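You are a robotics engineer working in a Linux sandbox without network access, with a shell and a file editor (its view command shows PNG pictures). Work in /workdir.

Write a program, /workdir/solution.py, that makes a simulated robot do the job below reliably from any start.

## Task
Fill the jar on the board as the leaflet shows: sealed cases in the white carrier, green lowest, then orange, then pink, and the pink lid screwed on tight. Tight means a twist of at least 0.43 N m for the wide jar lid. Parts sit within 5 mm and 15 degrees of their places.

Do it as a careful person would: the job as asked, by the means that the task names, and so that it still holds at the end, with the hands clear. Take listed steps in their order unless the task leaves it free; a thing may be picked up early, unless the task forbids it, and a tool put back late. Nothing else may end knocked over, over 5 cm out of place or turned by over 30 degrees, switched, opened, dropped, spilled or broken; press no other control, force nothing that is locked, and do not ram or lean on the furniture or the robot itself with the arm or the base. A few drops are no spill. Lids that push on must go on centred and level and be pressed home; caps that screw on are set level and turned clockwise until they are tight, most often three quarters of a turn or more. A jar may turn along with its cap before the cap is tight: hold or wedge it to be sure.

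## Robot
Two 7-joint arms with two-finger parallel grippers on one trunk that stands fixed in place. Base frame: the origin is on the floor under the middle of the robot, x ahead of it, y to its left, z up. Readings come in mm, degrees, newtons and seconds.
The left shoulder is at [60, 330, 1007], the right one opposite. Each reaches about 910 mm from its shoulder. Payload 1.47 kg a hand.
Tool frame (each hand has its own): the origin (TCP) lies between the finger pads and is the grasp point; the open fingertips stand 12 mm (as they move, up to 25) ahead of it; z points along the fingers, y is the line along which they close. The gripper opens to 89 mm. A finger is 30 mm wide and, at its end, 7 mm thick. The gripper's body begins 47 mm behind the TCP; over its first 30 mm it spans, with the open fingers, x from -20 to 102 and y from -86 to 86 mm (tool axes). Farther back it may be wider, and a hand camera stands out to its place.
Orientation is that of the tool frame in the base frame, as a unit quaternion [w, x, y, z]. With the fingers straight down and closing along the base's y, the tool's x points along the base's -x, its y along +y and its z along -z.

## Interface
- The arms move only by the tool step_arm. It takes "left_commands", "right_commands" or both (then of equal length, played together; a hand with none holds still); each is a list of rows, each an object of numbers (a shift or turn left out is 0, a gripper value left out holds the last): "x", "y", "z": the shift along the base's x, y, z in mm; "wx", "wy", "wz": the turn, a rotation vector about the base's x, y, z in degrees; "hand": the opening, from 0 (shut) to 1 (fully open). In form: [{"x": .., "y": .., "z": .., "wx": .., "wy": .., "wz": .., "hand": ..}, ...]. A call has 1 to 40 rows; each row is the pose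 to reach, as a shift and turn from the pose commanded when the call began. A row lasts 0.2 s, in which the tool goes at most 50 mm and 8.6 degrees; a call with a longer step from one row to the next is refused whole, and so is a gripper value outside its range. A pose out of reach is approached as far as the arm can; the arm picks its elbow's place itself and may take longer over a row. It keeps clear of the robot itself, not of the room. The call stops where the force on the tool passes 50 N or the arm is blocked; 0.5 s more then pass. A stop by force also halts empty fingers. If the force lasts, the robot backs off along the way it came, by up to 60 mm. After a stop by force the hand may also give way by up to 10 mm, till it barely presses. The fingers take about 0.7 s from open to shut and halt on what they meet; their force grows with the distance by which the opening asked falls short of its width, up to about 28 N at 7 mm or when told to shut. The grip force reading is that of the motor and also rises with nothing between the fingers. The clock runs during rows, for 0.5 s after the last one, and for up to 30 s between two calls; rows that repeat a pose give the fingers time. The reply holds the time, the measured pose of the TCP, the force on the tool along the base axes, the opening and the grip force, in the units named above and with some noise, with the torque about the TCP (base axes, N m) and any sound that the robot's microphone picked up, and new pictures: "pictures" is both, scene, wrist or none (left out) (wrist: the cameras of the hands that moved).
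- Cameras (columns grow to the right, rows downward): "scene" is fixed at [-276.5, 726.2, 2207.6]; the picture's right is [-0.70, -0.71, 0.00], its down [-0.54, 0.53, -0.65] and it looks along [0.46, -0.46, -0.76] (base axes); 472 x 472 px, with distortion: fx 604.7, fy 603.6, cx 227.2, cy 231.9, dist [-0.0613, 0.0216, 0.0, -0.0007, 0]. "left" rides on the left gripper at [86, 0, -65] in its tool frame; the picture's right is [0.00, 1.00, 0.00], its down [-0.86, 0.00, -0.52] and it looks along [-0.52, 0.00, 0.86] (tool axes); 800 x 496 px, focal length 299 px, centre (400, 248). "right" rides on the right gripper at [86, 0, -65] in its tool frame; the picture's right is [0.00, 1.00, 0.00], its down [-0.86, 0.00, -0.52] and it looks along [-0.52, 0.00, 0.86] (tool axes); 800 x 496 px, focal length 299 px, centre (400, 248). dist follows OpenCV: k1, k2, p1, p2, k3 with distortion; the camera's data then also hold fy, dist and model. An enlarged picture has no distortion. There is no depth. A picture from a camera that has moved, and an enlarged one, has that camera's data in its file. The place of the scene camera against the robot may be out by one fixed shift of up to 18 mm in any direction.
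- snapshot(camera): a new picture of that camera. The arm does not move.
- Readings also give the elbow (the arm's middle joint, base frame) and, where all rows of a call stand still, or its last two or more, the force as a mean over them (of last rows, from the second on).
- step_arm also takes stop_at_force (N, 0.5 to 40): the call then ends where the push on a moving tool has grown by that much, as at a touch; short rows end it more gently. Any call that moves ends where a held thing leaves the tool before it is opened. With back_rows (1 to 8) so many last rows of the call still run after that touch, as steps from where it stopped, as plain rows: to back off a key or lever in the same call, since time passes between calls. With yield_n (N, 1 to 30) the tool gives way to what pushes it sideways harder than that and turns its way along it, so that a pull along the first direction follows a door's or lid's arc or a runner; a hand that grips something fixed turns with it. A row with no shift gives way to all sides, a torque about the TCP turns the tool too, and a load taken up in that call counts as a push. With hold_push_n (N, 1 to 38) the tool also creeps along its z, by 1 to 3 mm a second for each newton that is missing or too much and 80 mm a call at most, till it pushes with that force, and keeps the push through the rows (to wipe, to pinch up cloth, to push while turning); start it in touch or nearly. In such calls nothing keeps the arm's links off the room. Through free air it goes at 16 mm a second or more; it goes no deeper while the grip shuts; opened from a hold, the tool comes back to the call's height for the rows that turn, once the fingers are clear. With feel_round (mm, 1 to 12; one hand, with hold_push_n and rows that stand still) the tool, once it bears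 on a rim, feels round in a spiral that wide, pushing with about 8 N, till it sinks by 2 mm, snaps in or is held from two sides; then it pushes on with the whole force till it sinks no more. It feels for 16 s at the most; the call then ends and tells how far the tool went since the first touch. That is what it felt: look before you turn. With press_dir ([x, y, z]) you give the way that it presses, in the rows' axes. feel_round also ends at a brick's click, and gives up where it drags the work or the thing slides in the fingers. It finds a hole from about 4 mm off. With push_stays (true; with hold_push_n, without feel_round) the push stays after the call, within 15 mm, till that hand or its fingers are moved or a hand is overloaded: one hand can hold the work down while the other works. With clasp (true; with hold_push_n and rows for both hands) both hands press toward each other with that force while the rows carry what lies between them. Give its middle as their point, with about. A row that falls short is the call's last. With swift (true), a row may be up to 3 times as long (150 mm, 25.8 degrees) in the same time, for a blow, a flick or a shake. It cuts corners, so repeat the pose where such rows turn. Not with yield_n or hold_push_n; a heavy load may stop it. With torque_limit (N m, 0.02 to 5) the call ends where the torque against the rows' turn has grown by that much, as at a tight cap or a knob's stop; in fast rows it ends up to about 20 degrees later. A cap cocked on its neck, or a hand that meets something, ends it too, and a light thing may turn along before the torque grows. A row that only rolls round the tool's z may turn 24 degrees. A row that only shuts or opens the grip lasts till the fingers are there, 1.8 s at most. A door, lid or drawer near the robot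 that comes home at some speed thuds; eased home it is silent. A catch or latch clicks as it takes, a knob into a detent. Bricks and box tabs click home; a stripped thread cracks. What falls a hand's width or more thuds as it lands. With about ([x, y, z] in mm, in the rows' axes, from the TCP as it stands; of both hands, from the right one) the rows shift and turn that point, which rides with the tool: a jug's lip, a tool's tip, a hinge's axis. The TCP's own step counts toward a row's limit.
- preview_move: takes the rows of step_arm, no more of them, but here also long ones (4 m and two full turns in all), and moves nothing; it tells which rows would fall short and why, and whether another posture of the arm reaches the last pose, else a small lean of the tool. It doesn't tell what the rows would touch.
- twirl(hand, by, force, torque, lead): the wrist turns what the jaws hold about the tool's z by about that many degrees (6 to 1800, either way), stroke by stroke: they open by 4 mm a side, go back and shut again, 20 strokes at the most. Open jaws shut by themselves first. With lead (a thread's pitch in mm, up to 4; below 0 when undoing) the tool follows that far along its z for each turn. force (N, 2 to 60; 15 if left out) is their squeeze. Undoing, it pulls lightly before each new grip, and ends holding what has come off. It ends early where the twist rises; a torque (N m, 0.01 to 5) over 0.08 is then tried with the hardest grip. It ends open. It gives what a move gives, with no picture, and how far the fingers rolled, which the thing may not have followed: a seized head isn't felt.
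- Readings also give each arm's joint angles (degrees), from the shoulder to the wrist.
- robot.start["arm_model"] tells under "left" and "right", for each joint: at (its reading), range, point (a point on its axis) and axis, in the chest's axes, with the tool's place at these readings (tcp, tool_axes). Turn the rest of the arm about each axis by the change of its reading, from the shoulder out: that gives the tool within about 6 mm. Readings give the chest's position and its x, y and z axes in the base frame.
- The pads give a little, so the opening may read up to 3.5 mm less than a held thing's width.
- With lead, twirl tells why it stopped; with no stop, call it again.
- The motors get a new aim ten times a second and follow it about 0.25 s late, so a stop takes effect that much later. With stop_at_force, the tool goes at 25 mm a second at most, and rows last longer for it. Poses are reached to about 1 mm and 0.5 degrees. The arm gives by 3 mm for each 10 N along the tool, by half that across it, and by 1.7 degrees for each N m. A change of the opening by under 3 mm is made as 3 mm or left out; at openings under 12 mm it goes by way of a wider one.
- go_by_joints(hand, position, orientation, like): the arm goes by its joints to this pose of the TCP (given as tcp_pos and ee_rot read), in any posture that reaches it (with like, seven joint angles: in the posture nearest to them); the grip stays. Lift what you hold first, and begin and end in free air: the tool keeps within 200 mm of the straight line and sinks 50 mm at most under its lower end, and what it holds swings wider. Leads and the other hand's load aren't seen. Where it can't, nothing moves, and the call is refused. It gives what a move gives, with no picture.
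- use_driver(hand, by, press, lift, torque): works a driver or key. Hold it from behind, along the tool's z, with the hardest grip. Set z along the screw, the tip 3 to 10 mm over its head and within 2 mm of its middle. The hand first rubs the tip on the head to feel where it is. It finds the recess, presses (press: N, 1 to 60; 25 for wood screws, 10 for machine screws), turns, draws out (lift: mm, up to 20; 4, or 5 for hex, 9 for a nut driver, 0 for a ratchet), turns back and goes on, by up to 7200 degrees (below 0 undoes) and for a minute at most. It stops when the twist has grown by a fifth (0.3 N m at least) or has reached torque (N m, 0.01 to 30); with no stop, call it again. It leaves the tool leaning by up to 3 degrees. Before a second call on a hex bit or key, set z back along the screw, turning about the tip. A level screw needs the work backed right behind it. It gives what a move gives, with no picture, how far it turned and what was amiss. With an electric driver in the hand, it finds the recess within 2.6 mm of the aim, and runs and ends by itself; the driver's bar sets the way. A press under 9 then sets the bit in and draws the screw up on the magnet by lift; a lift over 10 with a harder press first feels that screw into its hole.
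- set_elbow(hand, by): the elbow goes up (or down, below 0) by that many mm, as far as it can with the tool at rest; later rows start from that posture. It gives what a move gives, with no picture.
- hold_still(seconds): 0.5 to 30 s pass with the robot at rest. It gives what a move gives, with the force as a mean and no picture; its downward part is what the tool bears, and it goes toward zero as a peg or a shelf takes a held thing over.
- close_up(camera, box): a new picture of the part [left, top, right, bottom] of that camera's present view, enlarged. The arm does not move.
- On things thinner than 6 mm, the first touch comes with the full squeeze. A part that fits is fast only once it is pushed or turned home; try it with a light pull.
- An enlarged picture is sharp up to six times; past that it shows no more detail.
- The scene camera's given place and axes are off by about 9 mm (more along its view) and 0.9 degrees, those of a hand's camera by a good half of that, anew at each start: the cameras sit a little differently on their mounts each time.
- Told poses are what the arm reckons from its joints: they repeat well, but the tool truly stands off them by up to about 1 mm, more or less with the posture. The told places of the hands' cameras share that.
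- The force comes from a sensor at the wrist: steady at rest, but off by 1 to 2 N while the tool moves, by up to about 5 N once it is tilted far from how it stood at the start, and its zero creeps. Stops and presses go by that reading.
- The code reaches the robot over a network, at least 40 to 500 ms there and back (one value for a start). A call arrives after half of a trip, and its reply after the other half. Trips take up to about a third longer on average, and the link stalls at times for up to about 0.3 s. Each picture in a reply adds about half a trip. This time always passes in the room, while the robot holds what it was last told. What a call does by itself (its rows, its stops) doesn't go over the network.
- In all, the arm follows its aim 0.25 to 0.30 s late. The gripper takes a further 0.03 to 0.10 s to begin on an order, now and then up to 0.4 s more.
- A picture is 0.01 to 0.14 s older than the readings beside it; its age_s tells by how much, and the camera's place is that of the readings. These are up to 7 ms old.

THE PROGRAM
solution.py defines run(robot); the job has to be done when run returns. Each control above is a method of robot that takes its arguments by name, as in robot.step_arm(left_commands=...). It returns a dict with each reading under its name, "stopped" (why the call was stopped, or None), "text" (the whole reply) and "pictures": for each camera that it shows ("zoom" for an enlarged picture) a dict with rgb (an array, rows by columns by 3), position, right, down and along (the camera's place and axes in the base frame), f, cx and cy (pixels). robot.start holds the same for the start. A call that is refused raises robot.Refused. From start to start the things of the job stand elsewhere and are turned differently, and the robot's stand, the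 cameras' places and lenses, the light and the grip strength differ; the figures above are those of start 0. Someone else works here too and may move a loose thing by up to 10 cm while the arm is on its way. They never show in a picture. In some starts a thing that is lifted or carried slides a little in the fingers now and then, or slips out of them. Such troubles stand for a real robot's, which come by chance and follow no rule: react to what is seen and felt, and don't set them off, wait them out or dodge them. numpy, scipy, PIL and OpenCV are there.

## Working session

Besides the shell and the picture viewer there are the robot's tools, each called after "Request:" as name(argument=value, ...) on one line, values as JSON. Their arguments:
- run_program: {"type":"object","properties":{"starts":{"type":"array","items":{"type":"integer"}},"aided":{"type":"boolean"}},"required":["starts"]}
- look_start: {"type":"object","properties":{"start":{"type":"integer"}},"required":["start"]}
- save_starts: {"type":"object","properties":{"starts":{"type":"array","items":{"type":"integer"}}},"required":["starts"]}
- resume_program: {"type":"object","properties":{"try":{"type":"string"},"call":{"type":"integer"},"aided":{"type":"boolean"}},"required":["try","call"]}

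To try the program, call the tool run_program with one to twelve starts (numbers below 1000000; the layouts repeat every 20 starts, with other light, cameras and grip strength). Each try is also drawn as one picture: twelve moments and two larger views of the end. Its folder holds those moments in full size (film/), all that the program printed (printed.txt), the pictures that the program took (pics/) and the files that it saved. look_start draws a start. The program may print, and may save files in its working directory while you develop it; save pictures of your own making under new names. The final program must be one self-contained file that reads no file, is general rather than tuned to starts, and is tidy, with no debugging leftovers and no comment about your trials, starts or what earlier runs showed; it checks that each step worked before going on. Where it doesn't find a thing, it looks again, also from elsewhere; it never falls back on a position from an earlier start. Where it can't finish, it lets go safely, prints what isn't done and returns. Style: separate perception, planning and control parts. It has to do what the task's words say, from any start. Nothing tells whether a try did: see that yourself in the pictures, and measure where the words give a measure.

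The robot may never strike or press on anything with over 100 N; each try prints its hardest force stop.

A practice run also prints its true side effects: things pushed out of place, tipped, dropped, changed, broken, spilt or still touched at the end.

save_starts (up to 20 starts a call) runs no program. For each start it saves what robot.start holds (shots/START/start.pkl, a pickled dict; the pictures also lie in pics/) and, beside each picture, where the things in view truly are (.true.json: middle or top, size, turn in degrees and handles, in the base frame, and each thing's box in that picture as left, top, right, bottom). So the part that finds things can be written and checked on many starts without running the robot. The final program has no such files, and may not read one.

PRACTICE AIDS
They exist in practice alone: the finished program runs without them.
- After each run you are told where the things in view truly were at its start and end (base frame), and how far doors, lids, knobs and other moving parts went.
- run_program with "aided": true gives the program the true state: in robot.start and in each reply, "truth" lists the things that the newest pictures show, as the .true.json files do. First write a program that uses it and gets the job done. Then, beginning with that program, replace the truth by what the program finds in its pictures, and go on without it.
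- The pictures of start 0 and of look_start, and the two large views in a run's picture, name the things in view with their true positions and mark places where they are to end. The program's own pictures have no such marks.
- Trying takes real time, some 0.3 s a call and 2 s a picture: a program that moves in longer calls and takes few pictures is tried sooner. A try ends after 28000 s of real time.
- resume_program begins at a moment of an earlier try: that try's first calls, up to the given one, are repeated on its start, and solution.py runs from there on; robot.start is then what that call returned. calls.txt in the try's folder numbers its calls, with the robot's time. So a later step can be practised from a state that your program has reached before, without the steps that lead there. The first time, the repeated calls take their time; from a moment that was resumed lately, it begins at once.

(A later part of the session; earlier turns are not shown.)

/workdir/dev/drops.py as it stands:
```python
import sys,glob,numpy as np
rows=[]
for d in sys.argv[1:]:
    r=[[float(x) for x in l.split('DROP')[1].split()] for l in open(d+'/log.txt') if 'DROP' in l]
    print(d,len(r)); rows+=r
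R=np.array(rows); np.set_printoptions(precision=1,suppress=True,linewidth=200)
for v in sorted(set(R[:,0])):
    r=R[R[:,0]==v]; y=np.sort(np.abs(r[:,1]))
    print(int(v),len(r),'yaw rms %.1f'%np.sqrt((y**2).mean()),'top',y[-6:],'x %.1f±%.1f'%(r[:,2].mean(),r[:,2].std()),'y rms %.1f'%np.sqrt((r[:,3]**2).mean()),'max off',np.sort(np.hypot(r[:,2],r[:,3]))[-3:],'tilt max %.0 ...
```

Request:
run_program(starts=[105,106,125,126,145,146])

```text
start 105: the program ran to its end; ended at 1374 s after 904 calls; force stops 0; side effects: none; picture: runs/018_start105/film.png
truly, at the start (base frame, mm): case carrier middle [305.0, 60.0, 805.0], turned -60.0 degrees; sealed case middle [496.0, 310.0, 770.0], turned 92.0 degrees; sealed case middle [476.0, 174.0, 770.0], turned -82.0 degrees; sealed case middle [478.0, -43.0, 770.0], turned -89.0 degrees; sealed case middle [284.0, 215.0, 770.0], turned -141.0 degrees; sealed case middle [414.0, 215.0, 770.0], turned -5.0 degrees; sealed case middle [282.0, -201.0, 770.0], turned 58.0 degrees; sealed case middle [378.0, 339.0, 770.0], turned 78.0 degrees; sealed case middle [318.0, -100.0, 770.0], turned 67.0 degrees; sealed case middle [343.0, 192.0, 770.0], turned 1.0 degrees; wide jar lid middle [419.0, -226.0, 781.0], turned -116.0 degrees; wide jar middle [437.0, 60.0, 810.0], turned -90.0 degrees; jar board middle [377.0, 60.0, 759.0], turned -90.0 degrees; jar lid middle [605.0, 2.0, 859.0], turned -160.0 degrees; jar leaflet middle [620.0, -275.0, 883.0], turned -90.0 degrees; knobbed jar middle [605.0, 2.0, 800.0], turned -160.0 degrees
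truly, at the end (base frame, mm): case carrier middle [297.0, 48.0, 805.0], turned -51.0 degrees; sealed case middle [278.0, 140.0, 770.0], turned -92.0 degrees; sealed case middle [476.0, 174.0, 770.0], turned -82.0 degrees; sealed case middle [478.0, -43.0, 770.0], turned -89.0 degrees; sealed case middle [284.0, 215.0, 770.0], turned -141.0 degrees; sealed case middle [414.0, 215.0, 770.0], turned -5.0 degrees; sealed case middle [282.0, -201.0, 770.0], turned 58.0 degrees; sealed case middle [378.0, 339.0, 770.0], turned 78.0 degrees; sealed case middle [318.0, -100.0, 770.0], turned 67.0 degrees; sealed case middle [343.0, 192.0, 770.0], turned 1.0 degrees; wide jar lid middle [419.0, -226.0, 781.0], turned -116.0 degrees; jar board middle [377.0, 60.0, 759.0], turned -90.0 degrees; wide jar middle [437.0, 60.0, 810.0], turned -90.0 degrees; knobbed jar middle [605.0, 2.0, 800.0], turned -160.0 degrees; jar lid middle [605.0, 2.0, 859.0], turned -160.0 degrees; case lid middle [553.0, 392.0, 769.0], turned to -0.0 degrees (shut 0.0, open 170.0)
truly, parts that move: case lid turns from 0 (shut) to 170 (open) degrees: -0 at the start, -0 to -0 on the way, -0 at the end; case lid turns from 0 (shut) to 170 (open) degrees: -0 at the start, -0 to -0 on the way, -0 at the end; case lid turns from 0 (shut) to 170 (open) degrees: -0 at the start, -0 to -0 on the way, -0 at the end
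calls 904 robot s 1373.7 real s 2573

start 106: the program ran to its end; ended at 423 s after 259 calls; force stops 0; side effects: none; picture: runs/018_start106/film.png
truly, at the start (base frame, mm): case carrier middle [355.0, 10.0, 805.0], turned -60.0 degrees; sealed case middle [499.0, 302.0, 765.0], turned -90.0 degrees; sealed case middle [523.0, 110.0, 770.0], turned 36.0 degrees; sealed case middle [304.0, -170.0, 770.0], turned 15.0 degrees; sealed case middle [295.0, -115.0, 770.0], turned -175.0 degrees; sealed case middle [315.0, 192.0, 770.0], turned 104.0 degrees; sealed case middle [361.0, -266.0, 770.0], turned -4.0 degrees; sealed case middle [551.0, 261.0, 770.0], turned 1.0 degrees; sealed case middle [352.0, -100.0, 770.0], turned -98.0 degrees; sealed case middle [466.0, 109.0, 770.0], turned 176.0 degrees; wide jar lid middle [476.0, -195.0, 782.0], turned 82.0 degrees; wide jar middle [487.0, 10.0, 810.0], turned -90.0 degrees; jar board middle [427.0, 10.0, 759.0], turned -90.0 degrees; jar leaflet middle [670.0, -325.0, 883.0], turned -90.0 degrees; jar lid middle [655.0, -48.0, 859.0], turned -160.0 degrees; knobbed jar middle [655.0, -48.0, 800.0], turned -160.0 degrees
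truly, at the end (base frame, mm): case carrier middle [354.0, 9.0, 805.0], turned -58.0 degrees; sealed case middle [499.0, 302.0, 765.0], turned -90.0 degrees; sealed case middle [523.0, 110.0, 770.0], turned 36.0 degrees; sealed case middle [404.0, 113.0, 770.0], turned -160.0 degrees; sealed case middle [295.0, -115.0, 770.0], turned -175.0 degrees; sealed case middle [315.0, 192.0, 770.0], turned 104.0 degrees; sealed case middle [361.0, -266.0, 770.0], turned -4.0 degrees; sealed case middle [551.0, 261.0, 770.0], turned 1.0 degrees; sealed case middle [352.0, -100.0, 770.0], turned -98.0 degrees; sealed case middle [466.0, 109.0, 770.0], turned 176.0 degrees; wide jar lid middle [476.0, -195.0, 782.0], turned 82.0 degrees; jar board middle [427.0, 10.0, 759.0], turned -90.0 degrees; wide jar middle [487.0, 10.0, 810.0], turned -90.0 degrees; jar lid middle [655.0, -48.0, 859.0], turned -160.0 degrees; knobbed jar middle [655.0, -48.0, 800.0], turned -160.0 degrees; case lid middle [603.0, 342.0, 769.0], turned to -0.0 degrees (shut 0.0, open 170.0)
truly, parts that move: case lid turns from 0 (shut) to 170 (open) degrees: -0 at the start, -0 to -0 on the way, -0 at the end
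e(up(seat*o),up(home*o2),(home*o2).shifted(10*UP),(home*o2).shifted(0.5*UP)); arm.release(45)
    ~~~~~~~~~^^^^^^^^^^^^^^^^^^^^^^^^^^^^^^^^^^^^^^^^^^^^^^^^^^^^^^^^^^^^^^^^^^^^^^^^^^^
  File "solution.py", line 1244, in glide
    reply = self.command("step_arm", goal, **self.rows(poses, 28.0))
  File "solution.py", line 1688, in _command
    try: return _cmd(self,control,goal,**kw)
                ~~~~^^^^^^^^^^^^^^^^^^^^^^^^
  File "solution.py", line 1218, in command
    raise Trouble(f"the {lost.name} slipped out of the fingers")
<run_path>.Trouble: the green case slipped out of the fingers

calls 259 robot s 422.8 real s 860

start 125: the program ran to its end; ended at 302 s after 200 calls; force stops 1, the hardest at 50 N; side effects: sealed green is still touched; picture: runs/018_start125/film.png
truly, at the start (base frame, mm): case carrier middle [305.0, 60.0, 805.0], turned -60.0 degrees; sealed case middle [496.0, 310.0, 770.0], turned 92.0 degrees; sealed case middle [476.0, 174.0, 770.0], turned -82.0 degrees; sealed case middle [478.0, -43.0, 770.0], turned -89.0 degrees; sealed case middle [284.0, 215.0, 770.0], turned -141.0 degrees; sealed case middle [414.0, 215.0, 770.0], turned -5.0 degrees; sealed case middle [282.0, -201.0, 770.0], turned 58.0 degrees; sealed case middle [378.0, 339.0, 770.0], turned 78.0 degrees; sealed case middle [318.0, -100.0, 770.0], turned 66.0 degrees; sealed case middle [343.0, 192.0, 770.0], turned 0.0 degrees; wide jar lid middle [419.0, -226.0, 781.0], turned -116.0 degrees; jar leaflet middle [620.0, -275.0, 883.0], turned -90.0 degrees; jar lid middle [605.0, 2.0, 859.0], turned -160.0 degrees; wide jar middle [437.0, 60.0, 810.0], turned -90.0 degrees; knobbed jar middle [605.0, 2.0, 800.0], turned -160.0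 degrees; jar board middle [377.0, 60.0, 759.0], turned -90.0 degrees
truly, at the end (base frame, mm): case carrier middle [307.0, 62.0, 805.0], turned -69.0 degrees; sealed case middle [279.0, 63.0, 825.0], turned -97.0 degrees; sealed case middle [476.0, 174.0, 770.0], turned -82.0 degrees; sealed case middle [478.0, -43.0, 770.0], turned -89.0 degrees; sealed case middle [284.0, 215.0, 770.0], turned -141.0 degrees; sealed case middle [414.0, 215.0, 770.0], turned -5.0 degrees; sealed case middle [282.0, -201.0, 770.0], turned 58.0 degrees; sealed case middle [378.0, 339.0, 770.0], turned 78.0 degrees; sealed case middle [318.0, -100.0, 770.0], turned 66.0 degrees; sealed case middle [343.0, 192.0, 770.0], turned 0.0 degrees; wide jar lid middle [419.0, -226.0, 781.0], turned -116.0 degrees; jar board middle [377.0, 60.0, 759.0], turned -90.0 degrees; wide jar middle [437.0, 60.0, 810.0], turned -90.0 degrees; jar lid middle [605.0, 2.0, 859.0], turned -160.0 degrees; knobbed jar middle [605.0, 2.0, 800.0], turned -160.0 degrees; earplug middle [686.0, 39.0, 758.0], turned -81.0 degrees
truly, parts that move: case lid turns from 0 (shut) to 170 (open) degrees: -0 at the start, -0 to -0 on the way, -0 at the end; case lid turns from 0 (shut) to 170 (open) degrees: -0 at the start, -0 to -0 on the way, -0 at the end; case lid turns from 0 (shut) to 170 (open) degrees: -0 at the start, -0 to -0 on the way, -0 at the end
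 line 1781, in run
    if 'RESUME' in globals(): RESUME(robot)
                              ~~~~~~^^^^^^^
  File "solution.py", line 1823, in RESUME
    arm.glide(up(home*g),up(seat*g),(seat*g).at_height(Z+72+h+8),(seat*g).at_height(Z+72+h))
    ~~~~~~~~~^^^^^^^^^^^^^^^^^^^^^^^^^^^^^^^^^^^^^^^^^^^^^^^^^^^^^^^^^^^^^^^^^^^^^^^^^^^^^^^
  File "solution.py", line 1247, in glide
    self.arrive(goal)
    ~~~~~~~~~~~^^^^^^
  File "solution.py", line 1223, in arrive
    raise Blocked(f"the {self.name} arm was stopped short of its goal")
<run_path>.Blocked: the left arm was stopped short of its goal

calls 200 robot s 302.1 real s 639

start 126: the program ran to its end; ended at 93 s after 50 calls; force stops 0; side effects: none; picture: runs/018_start126/film.png
truly, at the start (base frame, mm): case carrier middle [355.0, 10.0, 805.0], turned -60.0 degrees; sealed case middle [499.0, 302.0, 765.0], turned -90.0 degrees; sealed case middle [523.0, 110.0, 770.0], turned 36.0 degrees; sealed case middle [304.0, -170.0, 770.0], turned 15.0 degrees; sealed case middle [295.0, -115.0, 770.0], turned -175.0 degrees; sealed case middle [315.0, 192.0, 770.0], turned 104.0 degrees; sealed case middle [361.0, -266.0, 770.0], turned -4.0 degrees; sealed case middle [551.0, 261.0, 770.0], turned 1.0 degrees; sealed case middle [352.0, -100.0, 770.0], turned -98.0 degrees; sealed case middle [466.0, 109.0, 770.0], turned 176.0 degrees; wide jar lid middle [476.0, -195.0, 782.0], turned 82.0 degrees; wide jar middle [487.0, 10.0, 810.0], turned -90.0 degrees; jar board middle [427.0, 10.0, 759.0], turned -90.0 degrees; jar lid middle [655.0, -48.0, 859.0], turned -160.0 degrees; knobbed jar middle [655.0, -48.0, 800.0], turned -160.0 degrees
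truly, at the end (base frame, mm): case carrier middle [362.0, 5.0, 805.0], turned -47.0 degrees; sealed case middle [499.0, 302.0, 765.0], turned -90.0 degrees; sealed case middle [523.0, 110.0, 770.0], turned 36.0 degrees; sealed case middle [335.0, 7.0, 783.0], turned -86.0 degrees; sealed case middle [295.0, -115.0, 770.0], turned -175.0 degrees; sealed case middle [315.0, 192.0, 770.0], turned 104.0 degrees; sealed case middle [361.0, -266.0, 770.0], turned -4.0 degrees; sealed case middle [551.0, 261.0, 770.0], turned 1.0 degrees; sealed case middle [352.0, -100.0, 770.0], turned -98.0 degrees; sealed case middle [466.0, 109.0, 770.0], turned 176.0 degrees; wide jar lid middle [476.0, -195.0, 782.0], turned 82.0 degrees; jar board middle [427.0, 10.0, 759.0], turned -90.0 degrees; wide jar middle [487.0, 10.0, 810.0], turned -90.0 degrees; jar lid middle [655.0, -48.0, 859.0], turned -160.0 degrees; knobbed jar middle [655.0, -48.0, 800.0], turned -160.0 degrees; case lid middle [744.0, -13.0, 784.0], turned to -0.0 degrees (shut 0.0, open 170.0)
truly, parts that move: case lid turns from 0 (shut) to 170 (open) degrees: -0 at the start, -0 to -0 on the way, -0 at the end
Traceback (most recent call last):
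  File "solution.py", line 1781, in run
    if 'RESUME' in globals(): RESUME(robot)
                              ~~~~~~^^^^^^^
  File "solution.py", line 1829, in RESUME
    job.gauge_carrier(v,car); car.pose=car.pose.at_height(Z)
    ~~~~~~~~~~~~~~~~~^^^^^^^
  File "solution.py", line 1435, in gauge_carrier
    raise Trouble("the carrier is not seen where it was")
<run_path>.Trouble: the carrier is not seen where it was

calls 50 robot s 92.9 real s 220

start 145: the program ran to its end; ended at 1251 s after 851 calls; force stops 0; side effects: none; picture: runs/018_start145/film.png
truly, at the start (base frame, mm): case carrier middle [305.0, 60.0, 805.0], turned -60.0 degrees; sealed case middle [496.0, 310.0, 770.0], turned 92.0 degrees; sealed case middle [476.0, 174.0, 770.0], turned -82.0 degrees; sealed case middle [478.0, -43.0, 770.0], turned -89.0 degrees; sealed case middle [284.0, 215.0, 770.0], turned -141.0 degrees; sealed case middle [414.0, 215.0, 770.0], turned -5.0 degrees; sealed case middle [282.0, -201.0, 770.0], turned 58.0 degrees; sealed case middle [378.0, 339.0, 770.0], turned 78.0 degrees; sealed case middle [318.0, -100.0, 770.0], turned 66.0 degrees; sealed case middle [343.0, 192.0, 770.0], turned 0.0 degrees; wide jar lid middle [419.0, -226.0, 781.0], turned -116.0 degrees; wide jar middle [437.0, 60.0, 810.0], turned -90.0 degrees; jar lid middle [605.0, 2.0, 859.0], turned -160.0 degrees; jar board middle [377.0, 60.0, 759.0], turned -90.0 degrees; knobbed jar middle [605.0, 2.0, 800.0], turned -160.0 degrees; jar leaflet middle [620.0, -275.0, 883.0], turned -90.0 degrees
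truly, at the end (base frame, mm): case carrier middle [303.0, 56.0, 805.0], turned -59.0 degrees; sealed case middle [280.0, -42.0, 770.0], turned -93.0 degrees; sealed case middle [476.0, 174.0, 770.0], turned -82.0 degrees; sealed case middle [478.0, -43.0, 770.0], turned -89.0 degrees; sealed case middle [414.0, 215.0, 770.0], turned -5.0 degrees; sealed case middle [282.0, -201.0, 770.0], turned 58.0 degrees; sealed case middle [378.0, 339.0, 770.0], turned 78.0 degrees; sealed case middle [318.0, -100.0, 770.0], turned 66.0 degrees; sealed case middle [343.0, 192.0, 770.0], turned 0.0 degrees; wide jar lid middle [419.0, -227.0, 781.0], turned -116.0 degrees; jar board middle [377.0, 60.0, 759.0], turned -90.0 degrees; wide jar middle [437.0, 60.0, 810.0], turned -90.0 degrees; knobbed jar middle [605.0, 2.0, 800.0], turned -160.0 degrees; jar lid middle [605.0, 2.0, 859.0], turned -160.0 degrees; jar leaflet middle [620.0, -275.0, 883.0], turned -90.0 degrees; earplug middle [689.0, -2.0, 775.0], turned -79.0 degrees
truly, parts that move: case lid turns from 0 (shut) to 170 (open) degrees: -0 at the start, -0 to -0 on the way, -0 at the end; case lid turns from 0 (shut) to 170 (open) degrees: -0 at the start, -0 to -0 on the way, -0 at the end; case lid turns from 0 (shut) to 170 (open) degrees: -0 at the start, -0 to -0 on the way, -0 at the end
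calls 851 robot s 1251.2 real s 2568

start 146: the program ran to its end; ended at 69 s after 34 calls; force stops 0; side effects: none; picture: runs/018_start146/film.png
truly, at the start (base frame, mm): case carrier middle [355.0, 10.0, 805.0], turned -60.0 degrees; sealed case middle [499.0, 302.0, 765.0], turned -90.0 degrees; sealed case middle [523.0, 110.0, 770.0], turned 36.0 degrees; sealed case middle [304.0, -170.0, 770.0], turned 15.0 degrees; sealed case middle [295.0, -115.0, 770.0], turned -175.0 degrees; sealed case middle [315.0, 192.0, 770.0], turned 104.0 degrees; sealed case middle [361.0, -266.0, 770.0], turned -4.0 degrees; sealed case middle [551.0, 261.0, 770.0], turned 1.0 degrees; sealed case middle [352.0, -100.0, 770.0], turned -98.0 degrees; sealed case middle [466.0, 109.0, 770.0], turned 176.0 degrees; wide jar lid middle [476.0, -195.0, 782.0], turned 82.0 degrees; wide jar middle [487.0, 10.0, 810.0], turned -90.0 degrees; jar board middle [427.0, 10.0, 759.0], turned -90.0 degrees; jar leaflet middle [670.0, -325.0, 883.0], turned -90.0 degrees; jar lid middle [655.0, -48.0, 859.0], turned -160.0 degrees; knobbed jar middle [655.0, -48.0, 800.0], turned -160.0 degrees
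truly, at the end (base frame, mm): case carrier middle [355.0, 10.0, 805.0], turned -60.0 degrees; sealed case middle [499.0, 302.0, 765.0], turned -90.0 degrees; sealed case middle [523.0, 110.0, 770.0], turned 36.0 degrees; sealed case middle [330.0, 109.0, 770.0], turned -91.0 degrees; sealed case middle [295.0, -115.0, 770.0], turned -175.0 degrees; sealed case middle [315.0, 192.0, 770.0], turned 104.0 degrees; sealed case middle [361.0, -266.0, 770.0], turned -4.0 degrees; sealed case middle [551.0, 261.0, 770.0], turned 1.0 degrees; sealed case middle [352.0, -100.0, 770.0], turned -98.0 degrees; sealed case middle [466.0, 109.0, 770.0], turned 176.0 degrees; wide jar lid middle [476.0, -195.0, 782.0], turned 82.0 degrees; jar board middle [427.0, 10.0, 759.0], turned -90.0 degrees; wide jar middle [487.0, 10.0, 810.0], turned -90.0 degrees; jar lid middle [655.0, -48.0, 859.0], turned -160.0 degrees; knobbed jar middle [655.0, -48.0, 800.0], turned -160.0 degrees; case lid middle [603.0, 342.0, 769.0], turned to -0.0 degrees (shut 0.0, open 170.0)
truly, parts that move: case lid turns from 0 (shut) to 170 (open) degrees: -0 at the start, -0 to -0 on the way, -0 at the end
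 arm.glide(up(home*g),up(seat*g),(seat*g).at_height(Z+72+h+8),(seat*g).at_height(Z+72+h))
    ~~~~~~~~~^^^^^^^^^^^^^^^^^^^^^^^^^^^^^^^^^^^^^^^^^^^^^^^^^^^^^^^^^^^^^^^^^^^^^^^^^^^^^^^
  File "solution.py", line 1244, in glide
    reply = self.command("step_arm", goal, **self.rows(poses, 28.0))
  File "solution.py", line 1688, in _command
    try: return _cmd(self,control,goal,**kw)
                ~~~~^^^^^^^^^^^^^^^^^^^^^^^^
  File "solution.py", line 1218, in command
    raise Trouble(f"the {lost.name} slipped out of the fingers")
<run_path>.Trouble: the green case slipped out of the fingers

calls 34 robot s 68.9 real s 178
```

```bash
cd /workdir; python3 dev/drops.py runs/018_*; grep -h NUDGE runs/018_*/log.txt | cut -d']' -f2 | tr '\n' ';'
```

```text
runs/018_start105 72
runs/018_start106 19
runs/018_start125 14
runs/018_start126 1
runs/018_start145 68
runs/018_start146 0
0 45 yaw rms 3.4 top [5.8 6.  6.9 7.3 7.7 7.8] x -0.1±1.0 y rms 1.6 max off [3.8 3.9 4.7] tilt max 1 sup min 0.34
1 44 yaw rms 3.1 top [5.6 5.6 6.  6.3 6.5 7.2] x -0.3±1.2 y rms 2.2 max off [4.6 5.3 5.4] tilt max 1 sup min 0.25
2 43 yaw rms 5.0 top [ 6.2  7.2  9.4 10.4 15.2 18.7] x -0.1±1.2 y rms 1.2 max off [2.8 3.1 4.4] tilt max 1 sup min 0.67
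3 42 yaw rms 2.8 top [4.1 4.1 4.7 6.2 6.2 9.8] x -0.3±1.2 y rms 1.7 max off [4.6 4.6 5. ] tilt max 1 sup min 0.59
 NUDGE 6.2 -0.6 -2.1 -> -0.1 0.2 0.6; NUDGE -7.8 2.3 0.9 -> 0.2 0.8 -1.3; NUDGE -6.2 1.4 -1.1 -> 0.8 -0.2 -0.3; NUDGE 18.7 1.9 2.5 -> 0.5 -0.7 -0.2; NUDGE -6.5 -0.6 -0.8 -> 0.2 0.6 -0.2; NUDGE 6.9 0.0 -0.1 -> 0.4 1.2 -0.7; NUDGE -7.2 1.5 -1.2 -> -0.1 0.7 -0.2; NUDGE -15.2 1.8 1.6 -> -0.1 -1.7 0.9; NUDGE -7.3 -1.8 -3.5 -> 0.2 -1.0 -4.1; NUDGE 9.8 3.3 -1.0 -> 0.6 1.2 0.8; NUDGE 6.0 -1.8 4.2 -> -2.7 -0.6 3.6; NUDGE 7.7 1.5 -2.0 -> 0.0 0.6 -1.8; NUDGE 6.3 -0.6 0.3 -> -0.3 0.7 -0.5; NUDGE 6.0 0.2 -2.2 -> -0.2 0.2 -0.1; NUDGE -6.2 0.8 1.2 -> 0.3 -0.3 1.5; NUDGE -10.4 1.2 -0.4 -> 0.3 -0.3 0.8; NUDGE -7.2 -2.0 -3.5 -> 6.0 0.4 -2.4; NUDGE 9.4 2.4 0.2 -> 0.2 0.0 -0.4;
```

```bash
cd /workdir; ls; wc -l src/*.py; cat build.sh; cat src/a_geometry.py src/b_parts.py src/c_core.py
```

```text
build.sh
dev
exp
pics
runs
shots
solution.py
src
start0
  160 src/a_geometry.py
   94 src/b_parts.py
  179 src/c_core.py
   35 src/d_calib.py
   92 src/e_models.py
  204 src/f_find.py
  118 src/g_scene.py
   59 src/h_reach.py
  212 src/i_plan.py
  134 src/j_control.py
  345 src/k_job.py
 1632 total
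#!/bin/bash
# usage: build.sh [final | extra.py]
cd /workdir
python3 - "$@" <<'P'
import sys,glob
s='\n\n\n'.join(open(f).read().strip('\n') for f in sorted(glob.glob('src/*.py')))+'\n'
if sys.argv[1:]!=['final']:
    s+=open('dev/debug.py').read()
    for f in sys.argv[1:]: s+='\n'+open(f).read()
open('solution.py','w').write(s); compile(s,'solution.py','exec'); print(len(s.splitlines()),'lines')
P
"""Fill the jar as the leaflet shows: carrier in, green, orange and pink cases, lid on tight.

Lengths are in mm, angles in degrees, and places in the robot's base frame unless said otherwise.
The file has five parts: geometry, perception, planning, control and the job itself.
"""
import copy
import functools
import itertools
import re
from dataclasses import dataclass, field

import cv2
import numpy as np
from scipy import ndimage
from scipy.spatial import ConvexHull
from scipy.spatial.transform import Rotation

# =====================================================================================
# Geometry
# =====================================================================================

UP = np.array([0.0, 0.0, 1.0])


def unit(v):
    v = np.asarray(v, float)
    return v / (np.linalg.norm(v, axis=-1, keepdims=True) + 1e-12)


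def wrap(angle, period=360.0):
    return (angle + period / 2) % period - period / 2


def heading(angle):
    """Level unit vector(s) at the given angle(s) from x."""
    a = np.radians(angle)
    return np.stack([np.cos(a), np.sin(a), np.zeros_like(a)], axis=-1)


def bearing(v):
    return float(np.degrees(np.arctan2(v[1], v[0])))


def grid(*axes):
    return np.stack(np.meshgrid(*axes, indexing="ij"), axis=-1).reshape(-1, len(axes))


def span(half, step):
    return np.arange(-round(half / step), round(half / step) + 1) * step


def turn(rotvec):
    return Rotation.from_rotvec(np.asarray(rotvec, float), degrees=True).as_matrix()


def rotvec(matrix):
    return Rotation.from_matrix(matrix).as_rotvec(degrees=True)


class Pose:
    """A rigid frame: origin `p` and axes as the columns of `R`."""

    def __init__(self, p=(0, 0, 0), R=None):
        self.p = np.array(p, float)
        self.R = np.eye(3) if R is None else np.array(R, float)

    @staticmethod
    def level(p, yaw=0.0):
        return Pose(p, turn([0, 0, yaw]))

    def __mul__(self, other):
        return Pose(self.apply(other.p), self.R @ other.R)

    def inverse(self):
        return Pose(-self.p @ self.R, self.R.T)

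    def apply(self, points):
        return np.asarray(points, float) @ self.R.T + self.p

    def local(self, points):
        return (np.asarray(points, float) - self.p) @ self.R

    def shifted(self, shift):
        return Pose(self.p + shift, self.R)

    def at_height(self, z):
        return Pose([self.p[0], self.p[1], z], self.R)

    def stepped(self, step):
        """This frame shifted by step[:3] and turned about its origin by step[3:]."""
        return Pose(self.p + step[:3], turn(step[3:6]) @ self.R)

    def step_to(self, other):
        return np.r_[other.p - self.p, rotvec(other.R @ self.R.T)]

    def way_to(self, other, count):
        """Evenly spaced frames on the straight way to another, which is the last of them."""
        step = self.step_to(other)
        return [self.stepped(step * (k + 1) / count) for k in range(count)]

    def near(self, other, mm, degrees):
        step = self.step_to(other)
        return np.linalg.norm(step[:3]) <= mm and np.linalg.norm(step[3:]) <= degrees

    def backed(self, distance):
        """This frame drawn back along its own z."""
        return self.shifted(-distance * self.R[:, 2])

    def levelled(self):
        return Pose.level(self.p, self.yaw)

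    @property
    def yaw(self):
        """Turn about the vertical that is left when the tilt is taken out."""
        return float(np.degrees(np.arctan2(self.R[1, 0] - self.R[0, 1], self.R[0, 0] + self.R[1, 1])))

    @property
    def tilt(self):
        return float(np.degrees(np.arccos(np.clip(self.R[2, 2], -1, 1))))


class Solid:
    """A convex body, given by its corners."""

    def __init__(self, corners):
        self.corners = np.asarray(corners, float)
        self.hull = ConvexHull(self.corners)
        self.planes = np.unique(self.hull.equations.round(4), axis=0)
        self.bounds = self.corners.min(0), self.corners.max(0)

    def wires(self, spacing=6.0):
        """Points along the edges and across the faces."""
        pairs = {tuple(sorted(pair)) for face in self.hull.simplices for pair in itertools.combinations(face, 2)}
        points = np.concatenate([np.linspace(a, b, int(np.linalg.norm(b - a) / spacing) + 2)
                                 for a, b in self.corners[np.array(sorted(pairs))]])
        return points[np.unique(np.round(points * 2 / spacing), axis=0, return_index=True)[1]]

    def touches(self, points, margin):
        """Whether any of the points lies in the body, grown by the margin."""
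        points = points[np.all((points > self.bounds[0] - margin) & (points < self.bounds[1] + margin), axis=1)]
        return bool(np.any((points @ self.planes[:, :3].T + self.planes[:, 3]).max(1) < margin))

    def hides(self, points, eye, margin):
        """Whether the body, grown by the margin, lies between each point and the eye."""
        here = points @ self.planes[:, :3].T + self.planes[:, 3] - margin
        there = self.planes[:, :3] @ eye + self.planes[:, 3] - margin
        crossing = here / np.where(here == there, 1e-9, here - there)
        enter = np.where(here > 0, np.where(there < 0, crossing, 2), 0).max(1)
        leave = np.where((here <= 0) & (there > 0), crossing, 1).min(1)
        return enter < leave


def box(x, y, z):
    return Solid(grid(x, y, z))


def spindle(profile, sides, centre=(0, 0, 0), phase=0.0):
    """A body of rotation about z with the given (radius, height) pairs."""
    ring = heading(phase + np.arange(sides) * 360.0 / sides)
    return Solid(np.concatenate([radius * ring + z * UP + centre for radius, z in profile]))
# ---- The parts and the gripper -------------------------------------------------------

# Board frame: origin on its top under the jar's axis, x across the board away from the robot.
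BOARD_X, BOARD_Y, BOARD_THICKNESS = (-195.0, 75.0), (-280.0, 280.0), 11.0
JAR_HEIGHT, JAR_FLOOR, JAR_MOUTH, JAR_RADIUS = 98.0, 4.0, 54.0, 63.0
JAR_BODY = spindle([(JAR_RADIUS, 0), (JAR_RADIUS, 80), (58, JAR_HEIGHT)], 24)
JAR_FOOT = spindle([(60.6, 0), (60.6, JAR_FLOOR)], 8, phase=22.5)
CHOCKS = [Solid(Pose.level([0, 0, 0], angle).apply(grid((57, 67), (-17.5, 17.5), (0, 7))))
          for angle in (45, 135, 225, 315)]
BOARD_SLAB = box(BOARD_X, BOARD_Y, (-BOARD_THICKNESS, 0))
TABLE = box((-600, 600), (-900, 900), (-100, -BOARD_THICKNESS))

# Carrier frame: origin under the middle of its disc, x through the middle of a bay.
CARRIER_HEIGHT, CARRIER_FLOOR = 89.0, 3.0
BAY_ANGLES, BAY_RADIUS = (0.0, 120.0, 240.0), 27.5
CARRIER_DISC = spindle([(50.5, 0), (50.5, CARRIER_FLOOR)], 60)
CARRIER_POST = spindle([(15.1, CARRIER_FLOOR), (15.1, 57)], 3, phase=60)
CARRIER_KNOB = spindle([(6.4, 57), (8, 87), (6.9, CARRIER_HEIGHT)], 24)
CARRIER_PINS = [spindle([(1.85, CARRIER_FLOOR), (1.85, 59), (0.9, 60)], 8,
                        turn([0, 0, angle]) @ [44.3, side * 18.25, 0])
                for angle in BAY_ANGLES for side in (1, -1)]

# Lid frame: origin in the middle of its lower rim.
LID_SKIRT, LID_HEIGHT = 18.0, 42.0
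LID_TIGHT, LID_PITCH = 0.43, 3.5  # N m, and mm a turn
LID_LOOSE, LID_HOME = 88.8, 85.2  # height of its rim over the board when set on the jar, and when tight
LID_CAP = spindle([(59.1, 0), (59.35, LID_SKIRT - 1.1), (58.2, LID_SKIRT)], 60)
LID_KNOB = spindle([(13.5, LID_SKIRT), (14, LID_HEIGHT - 3), (11.5, LID_HEIGHT)], 24)

# Case frame: origin in its middle, x toward the sealed side, z through the sealed top.
CASE_WIDTH, CASE_HEIGHT = 34.7, 18.2
LAYERS = ("green", "orange", "pink")


def rounded_box(half_width, half_height, corner, edge):
    corners = []
    for quarter, swing, rise, side in itertools.product(range(4), range(0, 91, 18), range(0, 91, 30), (1, -1)):
        middle = (half_width - corner) * np.sqrt(2) * heading(45 + 90 * quarter)
        radius = corner - edge + edge * np.cos(np.radians(rise))
        height = half_height - edge + edge * np.sin(np.radians(rise))
        corners.append(middle + radius * heading(90 * quarter + swing) + side * height * UP)
    return Solid(corners)


CASE_BODY = rounded_box(CASE_WIDTH / 2, CASE_HEIGHT / 2, 7.3, 3.0)


@dataclass(eq=False)
class Part:
    """What the hand has to know of a kind of part."""
    solids: list
    middle: float   # height of its middle in its own frame
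    radius: float   # of a ball about that middle that holds all of it
    width: float    # between the fingers that hold it
    opening: float  # of the fingers on their way to it

    def __post_init__(self):
        self.wires = np.concatenate([solid.wires() for solid in self.solids])


CASE = Part([CASE_BODY], 0.0, 26.0, CASE_WIDTH, 45.0)
CARRIER = Part([CARRIER_DISC, CARRIER_POST, CARRIER_KNOB] + CARRIER_PINS, 35.0, 62.0, 15.7, 34.0)
LID = Part([LID_CAP, LID_KNOB], 14.0, 62.0, 27.5, 46.0)
PARTS = {"carrier": CARRIER, "lid": LID, **dict.fromkeys(LAYERS, CASE)}

# The leaflet shows the carrier with one bay toward the robot.
CARRIER_SEAT = Pose.level([0, 0, JAR_FLOOR], 180.0)


def case_seat(layer, bay):
    """The place of a case in the carrier's frame, with its seal outward."""
    angle = BAY_ANGLES[bay]
    return Pose.level(BAY_RADIUS * heading(angle) + (CARRIER_FLOOR + (layer + 0.5) * CASE_HEIGHT) * UP, angle)


# Tool frame: origin between the pads, x toward the camera, z along the fingers.
FULL_OPENING = 88.8
DOWN = turn([0, 180, 0])
HAND_BODY = [box((-22, 22), (-52, 52), (-80, -47)), box((-60, 45), (-52, 52), (-250, -80)),
             box((72, 106), (-22, 22), (-100, -58)), box((20, 100), (-12, 12), (-125, -75))]


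def fingertip(opening):
    """How far the fingertips stand ahead of the TCP."""
    return 25.0 - (opening / 2 - 10.0) ** 2 / 89.0


def finger_solids(opening):
    """Pad, back plate and links of both fingers."""
    inner, tip = opening / 2, fingertip(opening)
    pad = grid((-15.2, 15.2), (inner, inner + 7), (tip - 40, tip))
    plate = grid((-8, 8), (inner, inner + 14), (tip - 42, tip - 11))
    links = np.r_[grid((-8, 8), (inner, inner + 15.5), [tip - 41]), grid((-8, 8), (10, 59 + opening / 3), (-47, -77))]
    return [Solid(corners * [1, side, 1]) for side in (1, -1) for corners in (pad, plate, links)]
# =====================================================================================
# Perception: pictures and the fitting of outlines
# =====================================================================================


class View:
    """A picture and the pose of the camera that took it (x right, y down, z ahead)."""

    def __init__(self, picture, camera, screens=(), board_chroma=(0.25, -0.32)):
        self.camera = camera
        self.screens = list(screens)  # (solid, pose) of what is in the way
        self.board_chroma = np.array(board_chroma)
        self.f = float(picture["f"])
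        self.centre = np.array([picture["cx"], picture["cy"]], float) - 0.5
        self.rgb = np.asarray(picture["rgb"], np.float32)
        self.size = np.array(self.rgb.shape[1::-1])
        self.smooth = cv2.GaussianBlur(self.rgb, (0, 0), 0.8) + np.float32(0.04 * np.percentile(self.rgb[::4, ::4], 90) + 1)
        self.log = np.log(self.smooth)

    def within(self, frame):
        """The same view, with all places counted in another frame."""
        view, back = copy.copy(self), frame.inverse()
        view.camera = back * self.camera
        view.screens = [(solid, back * where) for solid, where in self.screens]
        return view

    def behind(self, screens):
        """The same view, with more things that may be in the way."""
        view = copy.copy(self)
        view.screens = self.screens + list(screens)
        return view

    def project(self, points):
        q = self.camera.local(points)
        return self.centre + self.f * q[..., :2] / np.maximum(q[..., 2:], 1e-3)

    def rays(self, pixels):
        q = (np.asarray(pixels, float) - self.centre) / self.f
        return np.concatenate([q, np.ones_like(q[..., :1])], axis=-1) @ self.camera.R.T

    def on_level(self, pixels, z):
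        """Where the rays through these pixels meet the height z."""
        rays = self.rays(pixels)
        return self.camera.p + rays * (z - self.camera.p[2]) / np.minimum(rays[..., 2:], -1e-3)

    def scale(self, point):
        """Pixels per mm at a point."""
        return self.f / max(self.camera.local(point)[2], 1.0)

    def shows(self, pixels, margin=2):
        return np.all((pixels >= margin) & (pixels <= self.size - 1 - margin), axis=-1)


def sample(image, pixels):
    """Bilinear samples of an image at an array of pixel places (..., 2)."""
    pixels = np.asarray(pixels, np.float32)
    flat = pixels.reshape(-1, 2)
    padded = np.zeros((-(-len(flat) // 512) * 512, 2), np.float32)
    padded[:len(flat)] = flat
    values = cv2.remap(image, padded.reshape(-1, 512, 2), None, cv2.INTER_LINEAR,
                       borderMode=cv2.BORDER_REPLICATE)
    return values.reshape(len(padded), -1)[:len(flat)].reshape(pixels.shape[:-1] + image.shape[2:])


@dataclass
class Outline:
    """Points on the edges of a thing, in its own frame."""
    points: np.ndarray
    tangents: np.ndarray
    outward: np.ndarray   # any direction that leads from the thing across the edge
    contrast: np.ndarray  # expected change of log colour on the way out; zero if unknown

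    def __getitem__(self, keep):
        return Outline(self.points[keep], self.tangents[keep], self.outward[keep], self.contrast[keep])

    def __add__(self, other):
        return Outline(*(np.concatenate([a, b]) for a, b in zip(vars(self).values(), vars(other).values())))

    def __len__(self):
        return len(self.points)


GAMMA = 2.2  # a lens blurs light, not pixel values
BRIGHTER = np.ones(3) / np.sqrt(3)
ANY = np.zeros(3)


def line(start, end, count, outward, contrast=ANY):
    points = np.linspace(np.array(start, float), np.array(end, float), count)
    same = np.ones((count, 1))
    return Outline(points, same * unit(points[-1] - points[0]), same * outward, same * contrast)


def circle(radius, z, count, contrast=ANY):
    angles = np.arange(count) * 360.0 / count
    return Outline(radius * heading(angles) + z * UP, heading(angles + 90), heading(angles),
                   np.ones((count, 1)) * contrast)


def joined(outlines):
    outlines = list(outlines)
    return sum(outlines[1:], outlines[0])


def project_outline(view, pose, outline):
    """Pixel places of an outline and its outward normals in the picture."""
    pixels = view.project(pose.apply(outline.points))
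    along = unit(view.project(pose.apply(outline.points + 0.05 * outline.tangents)) - pixels)
    normals = np.stack([along[:, 1], -along[:, 0]], axis=1)
    out = view.project(pose.apply(outline.points + 0.05 * outline.outward)) - pixels
    return pixels, normals * np.where((normals * out).sum(1) < 0, -1, 1)[:, None]


def find_edges(view, pixels, normals, contrast, reach, width):
    """For each point the offset (px) along its normal to the best edge, and that edge's strength."""
    spacing = max(0.5, reach / 16)
    offsets = span(reach + 6 * spacing, spacing)
    sideways = np.linspace(-width, width, 5)[:, None, None, None] * (normals[:, ::-1] * [1, -1])[:, None]
    places = pixels[:, None] + offsets[:, None] * normals[:, None] + sideways
    profiles = sample(view.smooth, places).mean(0) ** GAMMA
    slopes = ndimage.gaussian_filter1d(profiles, 1.4, axis=1, order=1, mode="nearest") * 3.5 / GAMMA
    slopes = (slopes / ndimage.gaussian_filter1d(profiles, 6.0 / spacing, axis=1, mode="nearest"))[:, 5:-5]
    offsets = offsets[5:-5]
    known = contrast.any(1)[:, None]
    strength = np.where(known, (slopes * contrast[:, None]).sum(2), np.linalg.norm(slopes, axis=2))
    peaks = (strength[:, 1:-1] >= strength[:, :-2]) & (strength[:, 1:-1] >= strength[:, 2:])
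    nearness = np.exp(-0.8 * (offsets[1:-1] / reach) ** 2)
    best = np.argmax(np.where(peaks, strength[:, 1:-1] * nearness, -1), axis=1) + 1
    rows = np.arange(len(best))
    before, at, after = (strength[rows, best + k] for k in (-1, 0, 1))
    vertex = np.clip(0.5 * (after - before) / (2 * at - before - after + 1e-9), -0.5, 0.5)
    return offsets[best] + vertex * spacing, np.where(peaks[rows, best - 1], np.maximum(at, 0), 0)


@dataclass
class Fit:
    pose: Pose
    support: float  # share of the outline that lies on an edge of the picture


def fit_outline(views, outline_of, pose, freedom, reaches, faint=0.08, tolerance=0.4):
    """Move a pose till the thing's outline lies on the edges of the pictures.

    outline_of(view, pose) gives the outline that a view should show. `freedom` holds the spread
    allowed for the shift and the turn about the first pose, `reaches` how far (mm) edges are sought
    in each round, and `faint` the strength below which an edge counts less.
    """
    first, support = pose, 0.0
    stiffness = np.r_[1 / np.maximum(np.array(freedom, float), 1e-3), 1 / 0.15] ** 2
    for reach in reaches:
        rows, misses, weights = [], [], []
        for view in views:
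            outline = outline_of(view, pose)
            pixels, normals = project_outline(view, pose, outline)
            seen = view.shows(pixels, 3)
            if not seen.any():
                continue
            outline, pixels, normals = outline[seen], pixels[seen], normals[seen]
            scale = view.scale(pose.apply(outline.points.mean(0)))
            offsets, strength = find_edges(view, pixels, normals, outline.contrast,
                                           max(reach * scale, 1.5), max(0.6 * scale, 1.0))
            columns = [((view.project(pose.stepped(step).apply(outline.points)) - pixels) * normals).sum(1)
                       for step in 0.01 * np.eye(6)]
            # The last column lets the whole outline swell a little, as blur makes it do.
            rows.append(np.c_[np.array(columns).T / (0.01 * scale), np.ones(len(pixels))])
            misses.append(offsets / scale)
            weights.append(strength ** 2 / (strength ** 2 + faint ** 2))
        if not rows:
            return Fit(pose, 0.0)
        rows, misses, weights = map(np.concatenate, (rows, misses, weights))
        strayed, step = np.r_[first.step_to(pose), 0], np.zeros(7)
        for width in (reach, reach / 2, reach / 3, reach / 4, reach / 4):
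            width = max(width, tolerance / 2)
            w = weights / (1 + ((misses - rows @ step) / width) ** 2) ** 2 / (2 * width) ** 2
            step = np.linalg.solve(rows.T @ (rows * w[:, None]) + np.diag(stiffness),
                                   rows.T @ (w * misses) - stiffness * strayed)
        pose = pose.stepped(step)
        support = float(np.mean(weights * np.exp(-0.5 * ((misses - rows @ step) / tolerance) ** 2)))
    return Fit(pose, support)
```

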